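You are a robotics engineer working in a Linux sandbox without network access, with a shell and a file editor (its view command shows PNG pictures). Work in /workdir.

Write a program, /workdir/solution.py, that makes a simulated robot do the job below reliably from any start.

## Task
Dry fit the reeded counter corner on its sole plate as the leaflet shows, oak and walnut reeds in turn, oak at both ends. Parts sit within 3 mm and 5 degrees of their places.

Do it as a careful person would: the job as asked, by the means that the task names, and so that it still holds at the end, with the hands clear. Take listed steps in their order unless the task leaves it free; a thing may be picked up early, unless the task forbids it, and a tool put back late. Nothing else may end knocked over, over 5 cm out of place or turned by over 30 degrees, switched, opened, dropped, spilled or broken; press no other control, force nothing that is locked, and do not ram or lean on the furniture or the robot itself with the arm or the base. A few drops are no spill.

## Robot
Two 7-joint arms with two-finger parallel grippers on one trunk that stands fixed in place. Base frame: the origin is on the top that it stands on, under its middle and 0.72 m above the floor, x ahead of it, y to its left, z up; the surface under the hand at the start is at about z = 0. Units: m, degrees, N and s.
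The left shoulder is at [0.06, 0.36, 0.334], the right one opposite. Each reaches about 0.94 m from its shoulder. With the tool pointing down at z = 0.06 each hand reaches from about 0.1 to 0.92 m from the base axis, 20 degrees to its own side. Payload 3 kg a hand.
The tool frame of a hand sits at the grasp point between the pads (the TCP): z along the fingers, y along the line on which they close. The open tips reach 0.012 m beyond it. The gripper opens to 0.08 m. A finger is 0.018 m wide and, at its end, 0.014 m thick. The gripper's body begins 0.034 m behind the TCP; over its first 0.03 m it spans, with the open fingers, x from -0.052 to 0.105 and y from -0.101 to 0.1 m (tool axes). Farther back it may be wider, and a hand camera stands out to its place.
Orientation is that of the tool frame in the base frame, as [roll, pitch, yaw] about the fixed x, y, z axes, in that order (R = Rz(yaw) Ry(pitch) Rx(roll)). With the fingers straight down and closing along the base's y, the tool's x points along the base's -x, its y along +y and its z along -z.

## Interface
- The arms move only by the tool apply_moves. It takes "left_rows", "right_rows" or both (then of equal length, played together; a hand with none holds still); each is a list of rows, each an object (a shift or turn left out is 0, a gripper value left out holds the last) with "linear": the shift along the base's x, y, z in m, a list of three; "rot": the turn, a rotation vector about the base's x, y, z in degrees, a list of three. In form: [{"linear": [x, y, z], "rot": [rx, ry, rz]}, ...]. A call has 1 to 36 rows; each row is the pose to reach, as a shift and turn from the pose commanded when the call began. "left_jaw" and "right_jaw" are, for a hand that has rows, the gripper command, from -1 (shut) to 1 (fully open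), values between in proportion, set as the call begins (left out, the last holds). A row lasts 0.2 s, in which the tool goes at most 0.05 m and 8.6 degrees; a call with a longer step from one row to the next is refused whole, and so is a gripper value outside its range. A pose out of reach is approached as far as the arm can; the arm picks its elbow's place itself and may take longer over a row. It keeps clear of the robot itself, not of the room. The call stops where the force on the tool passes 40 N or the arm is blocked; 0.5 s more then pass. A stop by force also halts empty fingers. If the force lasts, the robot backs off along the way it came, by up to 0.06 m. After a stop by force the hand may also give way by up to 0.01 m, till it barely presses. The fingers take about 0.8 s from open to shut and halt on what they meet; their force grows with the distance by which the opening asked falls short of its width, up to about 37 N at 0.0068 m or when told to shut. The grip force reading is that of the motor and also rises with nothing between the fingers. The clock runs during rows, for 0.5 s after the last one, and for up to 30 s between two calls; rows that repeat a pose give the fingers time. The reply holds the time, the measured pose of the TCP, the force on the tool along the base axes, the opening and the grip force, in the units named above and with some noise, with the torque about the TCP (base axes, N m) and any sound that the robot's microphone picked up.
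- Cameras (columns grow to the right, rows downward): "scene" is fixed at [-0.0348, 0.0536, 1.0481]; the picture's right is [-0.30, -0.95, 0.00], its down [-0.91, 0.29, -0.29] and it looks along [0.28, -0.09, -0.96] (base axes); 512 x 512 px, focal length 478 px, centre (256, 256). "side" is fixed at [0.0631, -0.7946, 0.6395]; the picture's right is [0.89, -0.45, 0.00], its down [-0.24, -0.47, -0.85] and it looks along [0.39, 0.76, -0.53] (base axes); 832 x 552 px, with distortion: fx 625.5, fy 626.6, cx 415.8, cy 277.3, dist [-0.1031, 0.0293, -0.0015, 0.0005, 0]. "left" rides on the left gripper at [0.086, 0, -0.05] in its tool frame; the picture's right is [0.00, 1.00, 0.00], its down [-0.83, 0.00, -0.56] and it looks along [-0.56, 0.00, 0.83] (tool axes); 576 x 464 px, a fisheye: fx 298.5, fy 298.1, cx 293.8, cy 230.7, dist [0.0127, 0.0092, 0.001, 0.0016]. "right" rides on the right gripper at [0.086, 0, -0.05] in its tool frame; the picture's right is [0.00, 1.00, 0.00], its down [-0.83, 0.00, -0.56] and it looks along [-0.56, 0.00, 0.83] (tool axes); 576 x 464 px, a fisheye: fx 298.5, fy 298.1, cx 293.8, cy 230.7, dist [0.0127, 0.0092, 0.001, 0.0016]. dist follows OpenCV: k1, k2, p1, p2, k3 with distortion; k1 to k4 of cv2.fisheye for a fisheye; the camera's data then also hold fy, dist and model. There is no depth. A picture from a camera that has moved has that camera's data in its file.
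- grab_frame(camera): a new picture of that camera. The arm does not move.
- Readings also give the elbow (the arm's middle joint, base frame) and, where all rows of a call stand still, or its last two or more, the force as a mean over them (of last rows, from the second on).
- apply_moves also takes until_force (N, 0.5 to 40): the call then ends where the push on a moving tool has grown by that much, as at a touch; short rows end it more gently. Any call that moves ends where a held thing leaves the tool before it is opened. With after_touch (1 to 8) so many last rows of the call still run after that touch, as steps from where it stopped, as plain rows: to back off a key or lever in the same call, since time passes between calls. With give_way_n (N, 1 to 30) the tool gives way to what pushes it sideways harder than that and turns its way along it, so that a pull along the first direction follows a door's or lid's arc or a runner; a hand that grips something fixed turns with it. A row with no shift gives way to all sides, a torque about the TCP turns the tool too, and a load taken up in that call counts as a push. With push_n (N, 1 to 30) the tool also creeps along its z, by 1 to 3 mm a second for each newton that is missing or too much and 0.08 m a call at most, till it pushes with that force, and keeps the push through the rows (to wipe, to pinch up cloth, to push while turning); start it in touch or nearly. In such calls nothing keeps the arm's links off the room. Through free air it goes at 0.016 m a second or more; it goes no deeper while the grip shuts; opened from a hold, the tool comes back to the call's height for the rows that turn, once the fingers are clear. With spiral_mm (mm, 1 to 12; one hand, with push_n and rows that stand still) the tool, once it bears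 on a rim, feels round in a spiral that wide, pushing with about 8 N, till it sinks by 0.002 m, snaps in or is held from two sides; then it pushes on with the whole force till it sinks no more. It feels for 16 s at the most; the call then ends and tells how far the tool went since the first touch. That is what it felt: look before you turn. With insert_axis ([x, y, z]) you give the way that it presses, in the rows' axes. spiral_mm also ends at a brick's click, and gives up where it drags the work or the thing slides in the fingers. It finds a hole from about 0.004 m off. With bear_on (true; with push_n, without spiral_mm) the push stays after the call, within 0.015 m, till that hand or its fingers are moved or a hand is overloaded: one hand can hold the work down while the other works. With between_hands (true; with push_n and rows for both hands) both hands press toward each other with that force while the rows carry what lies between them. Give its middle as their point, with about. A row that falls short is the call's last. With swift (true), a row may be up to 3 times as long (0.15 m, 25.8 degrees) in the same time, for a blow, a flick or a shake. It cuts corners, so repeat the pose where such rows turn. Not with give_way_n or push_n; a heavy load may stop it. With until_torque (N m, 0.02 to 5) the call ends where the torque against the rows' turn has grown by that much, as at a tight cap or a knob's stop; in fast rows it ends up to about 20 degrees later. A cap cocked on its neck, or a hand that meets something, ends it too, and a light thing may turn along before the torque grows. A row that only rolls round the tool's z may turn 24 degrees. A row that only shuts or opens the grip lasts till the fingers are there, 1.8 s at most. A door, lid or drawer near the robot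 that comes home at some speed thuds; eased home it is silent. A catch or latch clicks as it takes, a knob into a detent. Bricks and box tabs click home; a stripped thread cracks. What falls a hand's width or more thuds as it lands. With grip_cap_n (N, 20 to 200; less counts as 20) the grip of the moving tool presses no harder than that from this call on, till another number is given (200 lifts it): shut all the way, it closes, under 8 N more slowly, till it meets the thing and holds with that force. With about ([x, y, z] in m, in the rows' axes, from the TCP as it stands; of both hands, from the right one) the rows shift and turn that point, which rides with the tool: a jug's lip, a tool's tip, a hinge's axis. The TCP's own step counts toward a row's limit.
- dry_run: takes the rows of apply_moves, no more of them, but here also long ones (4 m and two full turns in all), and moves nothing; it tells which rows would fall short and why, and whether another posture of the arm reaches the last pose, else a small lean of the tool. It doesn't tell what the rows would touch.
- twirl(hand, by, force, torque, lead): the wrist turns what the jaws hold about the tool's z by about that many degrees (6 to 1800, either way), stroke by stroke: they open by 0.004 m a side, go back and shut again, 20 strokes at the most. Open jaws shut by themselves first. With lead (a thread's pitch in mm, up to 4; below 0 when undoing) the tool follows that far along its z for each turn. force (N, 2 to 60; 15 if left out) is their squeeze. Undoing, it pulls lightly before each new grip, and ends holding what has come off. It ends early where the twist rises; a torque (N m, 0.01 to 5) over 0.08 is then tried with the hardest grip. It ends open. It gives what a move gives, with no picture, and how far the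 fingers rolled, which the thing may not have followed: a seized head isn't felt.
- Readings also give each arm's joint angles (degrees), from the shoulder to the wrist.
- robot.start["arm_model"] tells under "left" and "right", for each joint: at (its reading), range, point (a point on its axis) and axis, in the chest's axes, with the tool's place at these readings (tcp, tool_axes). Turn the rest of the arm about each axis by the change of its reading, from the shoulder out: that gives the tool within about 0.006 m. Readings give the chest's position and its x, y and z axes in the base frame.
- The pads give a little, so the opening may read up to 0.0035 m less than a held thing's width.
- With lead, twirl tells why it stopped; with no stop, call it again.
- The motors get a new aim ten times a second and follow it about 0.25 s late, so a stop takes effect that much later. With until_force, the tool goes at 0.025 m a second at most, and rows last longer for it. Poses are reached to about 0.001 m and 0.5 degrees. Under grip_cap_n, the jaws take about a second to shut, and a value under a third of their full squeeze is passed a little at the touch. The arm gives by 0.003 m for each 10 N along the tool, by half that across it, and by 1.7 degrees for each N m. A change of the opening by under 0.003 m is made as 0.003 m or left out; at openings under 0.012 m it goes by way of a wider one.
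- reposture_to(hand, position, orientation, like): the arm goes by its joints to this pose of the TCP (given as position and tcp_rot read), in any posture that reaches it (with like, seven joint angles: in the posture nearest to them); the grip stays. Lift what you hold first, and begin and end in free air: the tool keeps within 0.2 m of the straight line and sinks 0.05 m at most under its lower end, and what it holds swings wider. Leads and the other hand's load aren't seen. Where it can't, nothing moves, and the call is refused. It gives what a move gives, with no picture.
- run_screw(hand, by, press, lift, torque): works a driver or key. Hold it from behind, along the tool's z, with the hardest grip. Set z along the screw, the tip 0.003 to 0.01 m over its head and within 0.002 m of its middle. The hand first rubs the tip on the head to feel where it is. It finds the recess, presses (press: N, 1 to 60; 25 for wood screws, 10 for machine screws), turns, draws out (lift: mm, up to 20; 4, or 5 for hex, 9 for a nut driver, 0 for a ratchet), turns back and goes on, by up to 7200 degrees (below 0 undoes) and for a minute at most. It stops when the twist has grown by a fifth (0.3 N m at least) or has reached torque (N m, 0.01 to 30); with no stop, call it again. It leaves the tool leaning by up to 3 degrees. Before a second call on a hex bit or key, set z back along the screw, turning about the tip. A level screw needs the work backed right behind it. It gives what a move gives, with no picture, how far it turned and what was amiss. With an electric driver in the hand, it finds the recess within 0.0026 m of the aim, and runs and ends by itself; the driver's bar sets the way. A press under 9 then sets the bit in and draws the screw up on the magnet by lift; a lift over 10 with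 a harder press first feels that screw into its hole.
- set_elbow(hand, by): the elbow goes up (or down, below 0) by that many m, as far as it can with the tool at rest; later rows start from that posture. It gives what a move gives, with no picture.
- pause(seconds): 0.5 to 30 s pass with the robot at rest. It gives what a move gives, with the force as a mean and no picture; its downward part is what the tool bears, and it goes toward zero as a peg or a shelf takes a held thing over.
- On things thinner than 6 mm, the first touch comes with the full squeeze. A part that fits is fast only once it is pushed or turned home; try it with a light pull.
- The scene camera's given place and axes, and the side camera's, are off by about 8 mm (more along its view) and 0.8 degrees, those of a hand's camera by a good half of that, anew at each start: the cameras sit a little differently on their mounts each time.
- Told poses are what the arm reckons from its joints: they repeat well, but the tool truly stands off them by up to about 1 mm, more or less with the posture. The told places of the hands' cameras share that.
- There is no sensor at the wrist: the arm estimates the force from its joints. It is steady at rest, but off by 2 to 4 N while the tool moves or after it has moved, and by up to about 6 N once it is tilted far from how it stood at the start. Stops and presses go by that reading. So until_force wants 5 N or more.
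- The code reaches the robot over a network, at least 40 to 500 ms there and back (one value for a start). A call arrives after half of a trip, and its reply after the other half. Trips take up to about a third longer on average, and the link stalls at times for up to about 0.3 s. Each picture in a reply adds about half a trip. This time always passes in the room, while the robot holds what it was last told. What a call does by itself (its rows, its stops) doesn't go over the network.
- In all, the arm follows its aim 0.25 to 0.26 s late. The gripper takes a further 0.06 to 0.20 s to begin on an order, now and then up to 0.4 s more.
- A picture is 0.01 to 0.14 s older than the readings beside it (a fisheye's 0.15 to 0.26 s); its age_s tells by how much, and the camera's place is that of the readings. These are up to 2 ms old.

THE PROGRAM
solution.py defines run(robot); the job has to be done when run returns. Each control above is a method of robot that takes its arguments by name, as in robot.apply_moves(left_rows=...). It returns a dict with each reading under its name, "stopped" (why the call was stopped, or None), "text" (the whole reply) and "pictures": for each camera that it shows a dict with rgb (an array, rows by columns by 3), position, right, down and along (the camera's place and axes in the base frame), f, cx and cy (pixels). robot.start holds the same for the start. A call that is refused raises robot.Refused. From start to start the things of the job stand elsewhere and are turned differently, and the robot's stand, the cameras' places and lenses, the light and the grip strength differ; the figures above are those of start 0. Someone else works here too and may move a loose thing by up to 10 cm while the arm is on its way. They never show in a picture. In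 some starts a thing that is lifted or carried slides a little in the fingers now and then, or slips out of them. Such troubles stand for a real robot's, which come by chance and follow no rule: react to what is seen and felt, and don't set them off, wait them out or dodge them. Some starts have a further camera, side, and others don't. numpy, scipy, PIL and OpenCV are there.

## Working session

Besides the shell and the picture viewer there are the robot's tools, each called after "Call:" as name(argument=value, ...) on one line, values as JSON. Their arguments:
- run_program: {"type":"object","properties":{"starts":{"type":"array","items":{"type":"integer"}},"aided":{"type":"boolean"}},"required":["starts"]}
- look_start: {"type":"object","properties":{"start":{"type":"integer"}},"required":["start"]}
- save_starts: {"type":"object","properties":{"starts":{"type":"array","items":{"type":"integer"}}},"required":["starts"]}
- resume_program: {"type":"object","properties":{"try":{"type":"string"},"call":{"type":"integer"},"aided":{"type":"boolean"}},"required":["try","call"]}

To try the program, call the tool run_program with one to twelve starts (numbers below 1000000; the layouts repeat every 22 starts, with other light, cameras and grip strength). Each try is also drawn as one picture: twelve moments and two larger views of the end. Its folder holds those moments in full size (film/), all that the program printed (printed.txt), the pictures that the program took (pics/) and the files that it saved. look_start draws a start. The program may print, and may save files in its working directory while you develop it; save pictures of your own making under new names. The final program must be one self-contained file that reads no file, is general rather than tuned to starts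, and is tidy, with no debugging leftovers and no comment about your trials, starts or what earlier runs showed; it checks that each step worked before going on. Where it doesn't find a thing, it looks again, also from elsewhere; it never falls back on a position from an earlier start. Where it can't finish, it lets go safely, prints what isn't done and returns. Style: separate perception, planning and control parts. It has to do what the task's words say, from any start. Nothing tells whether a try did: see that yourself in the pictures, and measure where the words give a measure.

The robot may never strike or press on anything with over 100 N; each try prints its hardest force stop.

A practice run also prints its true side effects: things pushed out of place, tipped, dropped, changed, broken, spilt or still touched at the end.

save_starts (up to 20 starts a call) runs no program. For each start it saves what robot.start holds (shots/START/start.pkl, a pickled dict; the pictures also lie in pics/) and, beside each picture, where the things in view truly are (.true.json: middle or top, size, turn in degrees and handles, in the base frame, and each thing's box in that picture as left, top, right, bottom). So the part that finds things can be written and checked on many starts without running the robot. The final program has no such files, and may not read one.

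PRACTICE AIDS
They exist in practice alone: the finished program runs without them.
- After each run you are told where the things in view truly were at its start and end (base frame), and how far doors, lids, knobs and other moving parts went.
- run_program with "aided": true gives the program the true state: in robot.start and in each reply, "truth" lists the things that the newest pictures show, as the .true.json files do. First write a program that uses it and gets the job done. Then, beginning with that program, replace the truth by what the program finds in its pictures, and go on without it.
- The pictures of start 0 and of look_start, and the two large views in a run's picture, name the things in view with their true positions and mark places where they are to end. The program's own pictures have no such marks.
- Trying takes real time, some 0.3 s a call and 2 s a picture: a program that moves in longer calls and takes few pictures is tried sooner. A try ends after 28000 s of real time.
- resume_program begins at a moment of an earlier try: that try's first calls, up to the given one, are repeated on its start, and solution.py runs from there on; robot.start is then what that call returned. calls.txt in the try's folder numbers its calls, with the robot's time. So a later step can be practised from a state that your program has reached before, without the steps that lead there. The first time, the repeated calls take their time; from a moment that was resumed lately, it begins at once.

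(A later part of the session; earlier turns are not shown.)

```bash
cd /workdir && wc -l src/*.py && ls
```

```text
   229 src/00_geometry.py
   420 src/10_models.py
   276 src/20_perception.py
   307 src/30_search.py
    80 src/35_room.py
   165 src/40_motion.py
   465 src/50_transfer.py
   498 src/60_control.py
   113 src/70_job.py
  2553 total
build.sh
cam.py
col.pkl
col.py
data.py
dev.sh
ed.py
exp1.py
hook_collect.py
hook_dev.py
kin.py
meas.py
mkpre.py
mon.txt
o1.txt
o2.txt
par.sh
pics
plan.py
plane.py
pre
probe_lib.py
prof
runs
shots
sol.py
solution.py
solution_dev_bak.py
src
st.py
start0
t1.py
t10.py
t11.py
t12.py
t13.out
t13.py
t14.py
t15.py
t16.py
t17.py
t18.py
t19.py
t2.py
t20.py
t21.py
t22.py
t23.py
t24.py
t25.py
t26.py
t27.py
t28.py
t28b.py
t29.py
t3.py
t30.py
t31.py
t32.py
t4.py
t5.py
t6.py
t7.py
t8.py
t9.py
tr.py
v
```

```bash
cd /workdir && cat src/50_transfer.py
```

```text
# =============================================================================
# Planning: grips and goals
# =============================================================================

# How far from its end a bar is held, in millimetres, each with its cost.
UPRIGHT_DEPTHS = {STUD: ((22, 0), (14, 0.8), (2, 3)), DOWEL: ((6, 0), (0, 1), (-5, 3)),
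                  **dict.fromkeys(REEDS, ((12, 0), (2, 1.5)))}
LYING_DEPTHS = {STUD: ((28, 0), (40, 0.7), (51, 1.5), (5, 4), (70, 4)), DOWEL: ((5, 0), (9, 1), (14, 2)),
                **dict.fromkeys(REEDS, ((12, 0), (25, 0.7), (40, 1.5), (55, 2.5), (80, 4)))}
# Ways to come down with open jaws, the roomiest first: the gap to the thing, the berth to others, the cost.
APPROACHES = ((10 * MM, 6 * MM, 0.0), (6 * MM, 4 * MM, 0.6), (4 * MM, 2 * MM, 1.8), (2.5 * MM, 0.7 * MM, 4.5))
PAD_HALF_WIDTH = 9 * MM
PUSH_GAP = 5 * MM


@dataclass
class Grip:
    """Where the tool takes a thing. `load` is the thing in the tool's frame, its z toward the end that is to be up.

    A `rough` grip is only good for moving the thing to where there is more room.
    """
    tool: np.ndarray
    load: Thing
    width: float
    opening: float = 0.0
    cost: float = 0.0
    rough: bool = False


def pad_reach(degrees):
    """How far the pads stand out from the TCP along a direction that is so many degrees off the fingers'."""
    return FINGER_TIP * abs(np.cos(np.radians(degrees))) + PAD_HALF_WIDTH * abs(np.sin(np.radians(degrees)))


def arc_grips(thing):
    for angle, spin, lean in itertools.product(range(-35, 36, 5), (0, 180), (0, 15, -15, 30, -30)):
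        spot = on_arc((ARC_INNER + ARC_OUTER) / 2, angle, 3.5 * MM + pad_reach(lean))
        tool = spot @ turn("z", spin) @ turn("y", lean) @ TOOL_DOWN
        yield Grip(thing.pose @ tool, thing.at(inverse(tool)), ARC_OUTER - ARC_INNER,
                   cost=(angle / 14) ** 2 + abs(lean) / 8 + 2.0 * (tool[2, 0] < -0.1))


def bar_holds(thing, breadth):
    """Offset, depth, lean and cost of the holds on a bar that is so broad across the jaws."""
    if thing.lying:
        for (depth, cost), lean in itertools.product(LYING_DEPTHS[thing.shape], range(-90, 91, 15)):
            offset = np.sign(lean) * max(0.0, pad_reach(90 - lean) + 2.2 * MM - breadth / 2)
            yield offset, depth * MM, lean, cost + abs(lean) / 45
    else:
        small = thing.shape is DOWEL
        offsets, leans = (0, 3, -3, 5, -5) if small else (0,), list(range(-45, 46, 15)) + [55, -55] * small
        for (depth, cost), lean, offset in itertools.product(UPRIGHT_DEPTHS[thing.shape], leans, offsets):
            yield (offset + small * lean / 10) * MM, depth * MM, lean, cost + abs(lean) / 8 + offset ** 2 / 7


def bar_grips(thing):
    shape = thing.shape
    for frame in (thing.pose, thing.pose @ turn("x", 180)):
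        level = np.degrees(np.arctan2(frame[2, 1], frame[2, 0]))
        spins = (0, 90, 180, 270) if not shape.round else (level, level + 180) if thing.lying else range(0, 360, 15)
        for spin in spins if frame[2, 2] > -0.7 else ():
            sideways = not shape.round and spin % 180 > 0
            breadth, width = shape.size[1::-1] if sideways else shape.size[:2]
            for offset, depth, lean, cost in bar_holds(thing, breadth):
                hold = shift(offset, 0, shape.size[2] / 2 - depth) @ turn("y", lean) @ TOOL_DOWN
                tool = frame @ turn("z", spin) @ hold
                by_tenon = sideways and depth < 8 * MM
                if by_tenon and depth + pad_reach(lean) > TENON_LENGTH - 1.5 * MM:
                    continue
                if tool[2, 2] < -0.55 and abs(tool[2, 1]) < 0.6:
                    yield Grip(tool, thing.at(inverse(hold) @ turn("z", 90 * sideways)),
                               TENON_WIDTH if by_tenon else width, cost=cost + 1.5 * (sideways and not thing.lying))


def pinches(thing):
    """Rough grips on a lying dowel, endwise or aslant."""
    flat = pose(thing.middle) @ turn("z", heading(thing.pose, 2))
    for spin, lean in itertools.product(range(0, 360, 15), (0, 15, -15, 25, -25, 45, -45)):
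        along, across = np.abs([np.sin(np.radians(spin)), np.cos(np.radians(spin))])
        for offset in () if along < 0.1 else (0,) if across > 0.3 else (0, 3, -3, 6, -6):
            tool = (flat @ turn("z", spin) @ shift(offset * MM, 0, pad_reach(lean) + 2.2 * MM - DOWEL_WIDTH / 2)
                    @ turn("y", lean) @ TOOL_DOWN)
            tool = pose(-FINGER_TIP / 2 * tool[:3, 2] * (1, 1, 0)) @ tool
            yield Grip(tool, thing.at(inverse(tool) @ flat @ turn("y", 90)), along * DOWEL_LENGTH + across * DOWEL_WIDTH,
                       cost=4 + 2 * across + abs(lean) / 15 + offset ** 2 / 18, rough=True)


def shoulder_grips(thing):
    """Rough grips on a lying stud, lengthwise between its shoulders: beside the tenons or above them."""
    clear, flat = TENON_WIDTH / 2 + 2 * MM, abs(thing.pose[2, 1]) > 0.7
    for spin, side, lean in itertools.product((90, -90), (1, -1), (0, 15, 28)):
        aside = clear + pad_reach(90 - lean) if flat else FINGER_TIP * np.sin(np.radians(lean))
        above = pad_reach(lean) + (2.2 * MM - thing.shape.size[1] / 2 if flat else clear)
        tool = (pose(thing.middle) @ turn("z", heading(thing.pose, 2) + spin) @ shift(side * aside, 0, above)
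                @ turn("y", side * lean) @ TOOL_DOWN)
        yield Grip(tool, thing.at(inverse(tool) @ thing.pose), STUD_LENGTH - 2 * TENON_LENGTH,
                   cost=4 + lean / 15, rough=True)


def all_grips(thing):
    if thing.shape in ARCS:
        return list(arc_grips(thing))
    rough = {DOWEL: pinches, STUD: shoulder_grips}.get(thing.shape)
    return list(bar_grips(thing)) + list(rough(thing) if rough and lean_of(thing.pose) > 80 else ())


def shortfall(tool, load, width, opening, berth, obstacles):
    """How far above a tool pose the hand has to stop, with its jaws on the load as well as open."""
    own = load.boxes.placed(tool)
    return 0.8 * MM + max(PALM.placed(tool).landing(obstacles + own, berth + 3 * MM) + 3 * MM,
                          (fingers(width) + fingers(opening)).placed(tool).landing(obstacles, berth),
                          fingers(opening).placed(tool).landing(own.grown(-0.5 * MM), 0.0))


def hand_with(load):
    return PALM + fingers(JAW_OPEN) + load.boxes


def rise_for(tool, load):
    """How far the tool has to go up for the hand and its load to clear what stands on the bench."""
    return max(30 * MM, TRAVEL_HEIGHT - hand_with(load).placed(tool).lowest().min())


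def is_covered(room, thing):
    """Whether something is in the way of lifting a thing straight up."""
    bored = ARCS + (RACK,) if thing.shape in BARS and lean_of(thing.pose) < 30 else ()
    above = [other for other in room.others(thing) if other.shape not in bored and not other.slot]
    return thing.boxes.grown(-3 * MM).landing(boxes_of(above), 0.0) > 4 * MM


def clear_grips(room, thing, limit):
    """The grips on a thing that the hand has room for and that cost less than a limit, the best first."""
    obstacles = room.without(thing).obstacles()
    grips = [] if is_covered(room, thing) else all_grips(thing)
    queue = sorted((grip.cost, k, 0) for k, grip in enumerate(grips))
    while queue and queue[0][0] < limit:
        cost, k, level = heapq.heappop(queue)
        grip, (gap, berth, _) = grips[k], APPROACHES[level]
        opening = min(JAW_OPEN, grip.width + 2 * gap)
        if shortfall(grip.tool, grip.load, grip.width, opening, berth, obstacles) <= 0:
            yield replace(grip, opening=opening, cost=cost)
        elif level + 1 < len(APPROACHES):
            heapq.heappush(queue, (grip.cost + APPROACHES[level + 1][2], k, level + 1))


def slot_goals(room, load):
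    """For each open slot of a load that nothing loose lies over, the part in it in each of its equal turns."""
    shape, clutter = load.shape, boxes_of(room.loose())
    turns = (0,) if shape in ARCS else range(0, 360, 30 if shape.round else 180)
    for slot in room.next_slots():
        part = room.seated(slot)
        if slot.shape is shape and part.boxes.landing(clutter, 2 * MM) <= 0:
            yield [Thing(shape, part.pose @ turn("z", a), slot) for a in turns]


def bench_goals(room, load, lying=False, avoid=Boxes()):
    """For each of the roomiest spots of the bench, the load set down there in many turns.
    An arc may also be laid on an empty rack."""
    shape, (_, far, right, left) = load.shape, room.bench(0.16)
    obstacles = room.obstacles() + boxes_of(room.seated(slot) for slot in SLOTS) + avoid
    spots = lattice(np.arange(0.2, far, 0.02), np.arange(right, left, 0.02), [0.02])
    low, high = (obstacles.distances(spots + z * UP).min(1) for z in (0.0, 0.04))
    ranges = length(spots[:, None, :2] - SHOULDERS)
    merit = (np.minimum(low, 0.12 if shape in ARCS else 0.07) + np.minimum(high, 0.12)
             - 0.7 * np.abs(ranges - ranges.clip(0.3, 0.8)).sum(1) - 0.06 * length(spots - room.plate.middle))
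    attitudes = [shift(-STUD_RADIUS) if shape in ARCS else EYE]
    if lying:
        attitudes = [turn("y", side) @ turn("z", roll) for side in (90, -90) for roll in ((0,) if shape.round else (0, 90))]
    chosen = []
    for spot in spots[np.argsort(-merit)[:300]]:
        if len(chosen) < 8 and all(length(spot - other) > 0.05 for other in chosen):
            chosen.append(spot)
            goals = [Thing(shape, pose(spot) @ turn("z", a) @ b) for a in range(0, 360, 30) for b in attitudes]
            goals = [goal.at(raised(goal.pose, -goal.boxes.lowest().min())) for goal in goals]
            yield [goal for goal in goals if goal.boxes.landing(obstacles, 22 * MM) < 1 * MM]
    for rack in room.of(RACK) if shape in ARCS else ():
        goals = [Thing(shape, rack.pose @ turn("z", a) @ shift(-STUD_RADIUS, 0, RACK_HEIGHT)) for a in (90, -90)]
        yield [goal for goal in goals if goal.boxes.landing(obstacles, 15 * MM) < 1 * MM]


def nudged(room, part, along, out):
    """A seated part's pose, moved along the sole plate's arc and out from its centre."""
    centre = room.plate.pose
    outward = unit((part.middle - centre[:3, 3]) * (1, 1, 0))
    return pose(out * outward) @ centre @ turn("z", np.degrees(along / STUD_RADIUS)) @ inverse(centre) @ part.pose


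def sidestep(room, load, tool, width):
    """The nearest tool pose, on the same level, from which a load can rise past the robot's trunk."""
    obstacles, middle = room.obstacles(), pose(tool[:3, 3])
    options = sorted(itertools.product(np.arange(0, 0.08, 0.008), range(0, 360, 20), (0, 8, -8, 16, -16)),
                     key=lambda option: option[0] + abs(option[2]) / 500)
    for distance, bearing, angle in options:
        end = middle @ turn("z", bearing) @ shift(distance) @ turn("z", angle - bearing) @ inverse(middle) @ tool
        if load.boxes.placed(end).landing(TRUNK, 1 * MM) < 5 * MM:
            way = [between(tool, end, share) for share in (0.25, 0.5, 0.75, 1.0)]
            if not distance + abs(angle) or (load.boxes + PALM + fingers(width)).placed(way).gap(obstacles) > -1 * MM:
                return end
    return tool


@dataclass
class Push:
    """The fingertips, set down as one of the grips, go along `way`; the thing is expected to move by `slide`."""
    grips: list
    way: np.ndarray
    slide: np.ndarray

    def track(self, tool):
        """The tool poses along the push."""
        return np.array([pose(share * self.way) @ tool for share in np.linspace(0, 1, 2 + int(length(self.way) / 0.015))])


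def push_faces(thing):
    """Frames on the bench along whose x axes a thing can be pushed, each with the spread of the fingertips
    and the degrees by which the push may stray from that axis."""
    ground = pose(thing.middle * (1, 1, 0))
    if thing.shape in ARCS:
        return [(ground @ turn("z", heading(thing.pose) + a), 60 * MM, (0, 20, -20)) for a in (0, 180)]
    ground = ground @ turn("z", heading(thing.pose, 2))
    faces = [(ground @ turn("z", a), 0.0, (0, 12, -12, 20, -20, 30, -30)) for a in (0, 180)]
    faces += [(ground @ turn("z", a), 0.0 if thing.shape is DOWEL else 45 * MM, (0,)) for a in (90, -90)]
    if thing.shape in REEDS:
        faces += [(ground @ shift(end) @ turn("z", a), 0.0, (0,)) for end in (45 * MM, -45 * MM) for a in (90, -90)]
    return faces


def is_free(tools, opening, obstacles):
    """Whether the empty hand has room to come down to each of the tool poses."""
    return (PALM.placed(tools).landing(obstacles, 5 * MM) < -4 * MM
            and fingers(opening).placed(tools).landing(obstacles, 2 * MM) < -2 * MM)


def pushers(thing, face, spread, obstacles):
    """Grips that put the fingertips just above the bench, a little behind a thing that is to be pushed."""
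    downward = raised(turn("y", 90) @ inverse(face), 1.0)
    target, spins = thing.boxes.placed(downward), (0, 180) if spread else (0, 180, 90, 270)
    for aside, lean, spin in itertools.product((0, 5, -5), (0, 15, -15, 28, -28, 50, -50), spins):
        tool = turn("z", spin) @ turn("y", lean) @ TOOL_DOWN
        tool = face @ pose(-FINGER_TIP * tool[:3, 2] * (1, 1, 0) + (0, aside * MM, pad_reach(lean) + 2.5 * MM)) @ tool
        touch = fingers(spread).placed(downward @ tool).landing(target, 0.0)
        start = pose(-(touch + PUSH_GAP) * face[:3, 0]) @ tool
        if PALM.placed(downward @ tool).landing(target, 3 * MM) < touch - 5 * MM and is_free(start, spread, obstacles):
            yield Grip(start, thing.at(inverse(start) @ thing.pose), spread, spread)


def pushes(room, thing):
    """The pushes that a thing has room for, the shortest first.

    A bar that is pushed aslant from its end swings out: that end follows the fingertips and the other keeps its line.
    """
    obstacles, (near, far, right, left) = room.without(thing).obstacles(), room.bench(0.1)
    found, span = [], thing.shape.size[2]
    for face, spread, strays in push_faces(thing):
        grips = list(pushers(thing, face, spread, obstacles))
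        for stray in strays if grips else ():
            for distance in np.arange(0.02, 0.3, 0.015):
                way = distance * (face @ turn("z", stray))[:3, 0]
                swing = way @ face[:3, 1] / span if thing.shape in BARS else 0.0
                if abs(swing) > 0.47:
                    break
                heel = face @ shift(-span / 2)
                slide = pose(way) @ heel @ turn("z", -np.degrees(np.arcsin(swing))) @ inverse(heel)
                if thing.boxes.grown(-3 * MM).placed(slide).gap(obstacles) < 0:
                    break
                x, y, _ = carry(slide, thing.middle)
                if near < x < far and right < y < left:
                    found.append(Push(grips, way + PUSH_GAP * unit(way), slide))
    return sorted(found, key=lambda push: length(push.way))


# =============================================================================
# Planning: the next move
# =============================================================================

# Limits to the cost of a move.
EASY, AWKWARD, LAST_RESORT = 4.5, 7.0, 15.0


@dataclass
class Placing:
    """How a load is set down. `goal` is the thing as it is to end up."""
    goal: Thing
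    opening: float
    reach: Reach
    cost: float


@dataclass
class Move:
    """A thing is taken and carried to its placing, or else pushed along the bench."""
    thing: Thing
    grip: Grip
    hand: str
    reach: Reach
    placing: Placing = None
    push: Push = None


class Planner:
    """Chooses which part to move next, by which hand and grip, and where to."""

    def __init__(self, room, space_for):
        self.room, self.space_for = room, space_for
        self.hands = HANDS
        self.within_reach = set()

    def _placing(self, space, room, load, width, goal_sets, limit):
        """The best way to set a load down, within the first set of goals that offers an easy one."""
        best = None
        for goals in goal_sets(room, load):
            options = []
            for goal in goals:
                tool, drop = goal.pose @ inverse(load.pose), goal.slot.drop if goal.slot else 0.0
                for gap, berth, cost in APPROACHES[1:3] if tool[2, 2] < 0.1 else ():
                    opening = min(JAW_OPEN, width + 2 * gap)
                    short = max(0.0, shortfall(tool, load, width, opening, berth, space.obstacles))
                    if short <= drop:
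                        options.append((cost - 0.6 + short / (drop + MM), raised(tool, short), goal, opening))
                        break
            for cost, tool, goal, opening in sorted(options, key=lambda option: option[0]):
                if best and best.cost < cost + 0.1:
                    break
                reach = space.descent(tool, rise_for(tool, load), limit)
                if reach and (not best or cost + reach.cost < best.cost):
                    best = Placing(goal, opening, reach, cost + reach.cost)
            if best and best.cost < 1.5:
                break
        return best

    def _transfer(self, room, thing, goal_sets, limit):
        """The best move that carries a thing to one of the goals for less than a limit."""
        rest = room.without(thing)
        spaces = {hand: self.space_for(hand, rest.obstacles()) for hand in self.hands}
        best, placings = None, {}
        for grip in clear_grips(room, thing, limit):
            if grip.rough and goal_sets is slot_goals:
                continue
            for rank, (hand, space) in enumerate(spaces.items()):
                key, cost = (hand, grip.load.pose.round(4).tobytes()), grip.cost + 0.3 * rank
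                if placings.get(key, True) is None or cost + (placings[key].cost if key in placings else 0) >= limit:
                    continue
                reach = space.descent(grip.tool, rise_for(grip.tool, grip.load), limit)
                if reach and key not in placings:
                    placings[key] = self._placing(space, rest, grip.load, grip.width, goal_sets, limit)
                if reach and placings[key] and cost + reach.cost + placings[key].cost < limit:
                    best = Move(thing, grip, hand, reach, placings[key])
                    limit = cost + reach.cost + placings[key].cost - 0.2
            if grip.cost >= limit:
                break
        return best

    def _to_bench(self, thing, limit, avoid=Boxes()):
        """A move that sets a thing down somewhere else, upright if that can be done."""
        def elsewhere(lying, room, load):
            for goals in bench_goals(room, load, lying, avoid):
                yield [goal for goal in goals if mismatch(goal, thing) > 30 * MM]

        return first(self._transfer(self.room, thing, partial(elsewhere, lying), limit)
                     for lying in sorted({False, thing.lying}))

    def _pushing(self, room, thing, push, limit):
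        """The move that makes a push, if a hand has room for it."""
        obstacles = room.without(thing).obstacles()
        for grip in push.grips:
            tools = push.track(grip.tool)
            for hand in self.hands if is_free(tools, grip.opening, obstacles) else ():
                space = self.space_for(hand, obstacles)
                reach, end = (space.descent(tool, rise_for(tool, grip.load), limit) for tool in tools[[0, -1]])
                if reach and end and np.abs(reach.joints - end.joints).max() < 1.5:
                    return Move(thing, grip, hand, reach, push=push)
        return None

    def _freeing(self, room, thing, berth, around, limit):
        """A move that pushes a thing to where a plain grip keeps a berth from the boxes around."""
        spaces = [self.space_for(hand, around) for hand in self.hands]
        plain = sorted(all_grips(thing), key=lambda grip: grip.cost + lean_of(grip.tool) / 20)[:16]

        def frees(push, grip):
            tool, opening = push.slide @ grip.tool, min(JAW_OPEN, grip.width + 2 * berth)
            return (PALM.placed(tool).landing(around, berth) < 0
                    and shortfall(tool, grip.load, grip.width, opening, berth, around) <= 0
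                    and any(space.descent(tool, 0.15, 3.0) for space in spaces))

        return first(self._pushing(room, thing, push, limit) for push in pushes(room, thing)
                     if any(frees(push, grip) for grip in plain))

    def _push_moves(self, thing, limit):
        """Pushes, or None for each that can't be made, that bring a thing to where it can be taken: with ample
        room, with just enough, after a second push, or once the other loose things are gone."""
        room = self.room
        obstacles = room.without(thing).obstacles()
        for berth in (14 * MM, 6 * MM):
            yield self._freeing(room, thing, berth, obstacles, limit)
        for push in pushes(room, thing):
            moved = thing.at(push.slide @ thing.pose)
            if self._freeing(Room(room.others(thing) + [moved], True), moved, 10 * MM, obstacles, limit):
                yield self._pushing(room, thing, push, limit)
        yield self._freeing(room, thing, 8 * MM, room.without(*room.loose()).obstacles(), limit)

    def _push(self, thing, limit):
        """A move that pushes a thing, if it lies flat on the bench, toward where it can be taken."""
        flat = lean_of(thing.pose) > 80 if thing.shape in BARS else lean_of(thing.pose) < 5
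        if flat and not is_covered(self.room, thing) and thing.boxes.lowest().min() < 5 * MM:
            return first(self._push_moves(thing, limit))
        return None

    def _unblock(self, thing, limit):
        """A move that takes another loose thing out of a thing's way."""
        others = [other for other in self.room.loose() if other is not thing]
        bare = self.room.without(*others)
        move = self._transfer(bare, thing, slot_goals, limit) or self._transfer(bare, thing, bench_goals, limit)
        if not move:
            return None
        load, goal = move.grip.load, move.placing.goal
        swept = hand_with(load).placed([move.grip.tool] + [goal.pose @ inverse(load.pose)] * bool(goal.slot))
        blockers = [other for other in others if swept.landing(other.boxes, 6 * MM) > 2 * MM]
        return first(self._to_bench(other, limit, swept) or self._push(other, limit) for other in blockers)

    def _will_be_shut_in(self, thing):
        """Whether the growing corner will leave too little room to take a thing that lies close to it."""
        gap = thing.boxes.gap(self.room.plate.boxes, 0.15)
        if gap >= 0.15 or thing in self.within_reach:
            return False
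        later = self.room.when_due(thing.shape)
        spaces = [self.space_for(hand, later.without(thing).obstacles()) for hand in self.hands]
        if gap > 8 * MM and any(space.descent(grip.tool, rise_for(grip.tool, grip.load), 3.0)
                                for grip in clear_grips(later, thing, 2.5) for space in spaces):
            self.within_reach.add(thing)
        return thing not in self.within_reach

    def _remedy(self, thing, limit, detours):
        """A move that makes a thing easier to take; each detour in a row tries another kind first."""
        remedies = [self._to_bench, self._unblock] + [self._push] * (limit >= LAST_RESORT)
        return first(remedy(thing, limit) for remedy in (remedies[::-1] if detours % 3 == 2 else remedies))

    def _moves(self, detours):
        """Moves, or None for each that can't be made, in the order of their merit."""
        room = self.room
        loose = sorted(room.loose(), key=lambda thing: thing.boxes.gap(room.plate.boxes, 0.6) - thing.lying)
        due = [thing for thing in loose if thing.shape is room.next_slots()[0].shape]
        urgent = list(filter(self._will_be_shut_in, loose)) if detours < 8 else []
        for things in [[thing] for thing in urgent if thing not in due] + [[t for t in urgent if t in due], due]:
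            for limit in (EASY + detours / 2, AWKWARD + detours / 2, LAST_RESORT):
                for thing in filter(due.__contains__, things):
                    yield self._transfer(room, thing, slot_goals, limit)
                for thing in things:
                    yield self._remedy(thing, limit, detours)

    def next_move(self, busy, detours):
        """The next move, or None. `busy` is the hand at work; after detours, more awkward moves will do."""
        self.hands = sorted(HANDS, key=lambda hand: hand != busy)
        move = first(self._moves(detours))
        if move and move.placing:
            self.within_reach.add(move.placing.goal)
        return move

    def placing(self, hand, load, width, to_slot):
        """How to set down what a hand holds, as it holds it: in its slot if that is asked for, else on the bench."""
        space = self.space_for(hand, self.room.obstacles())
        choices = [slot_goals] * to_slot + [bench_goals] + [partial(bench_goals, lying=True)] * (load.shape in BARS)
        return first(self._placing(space, self.room, load, width, goal_sets, limit)
                     for goal_sets in choices for limit in (EASY, LAST_RESORT))
```

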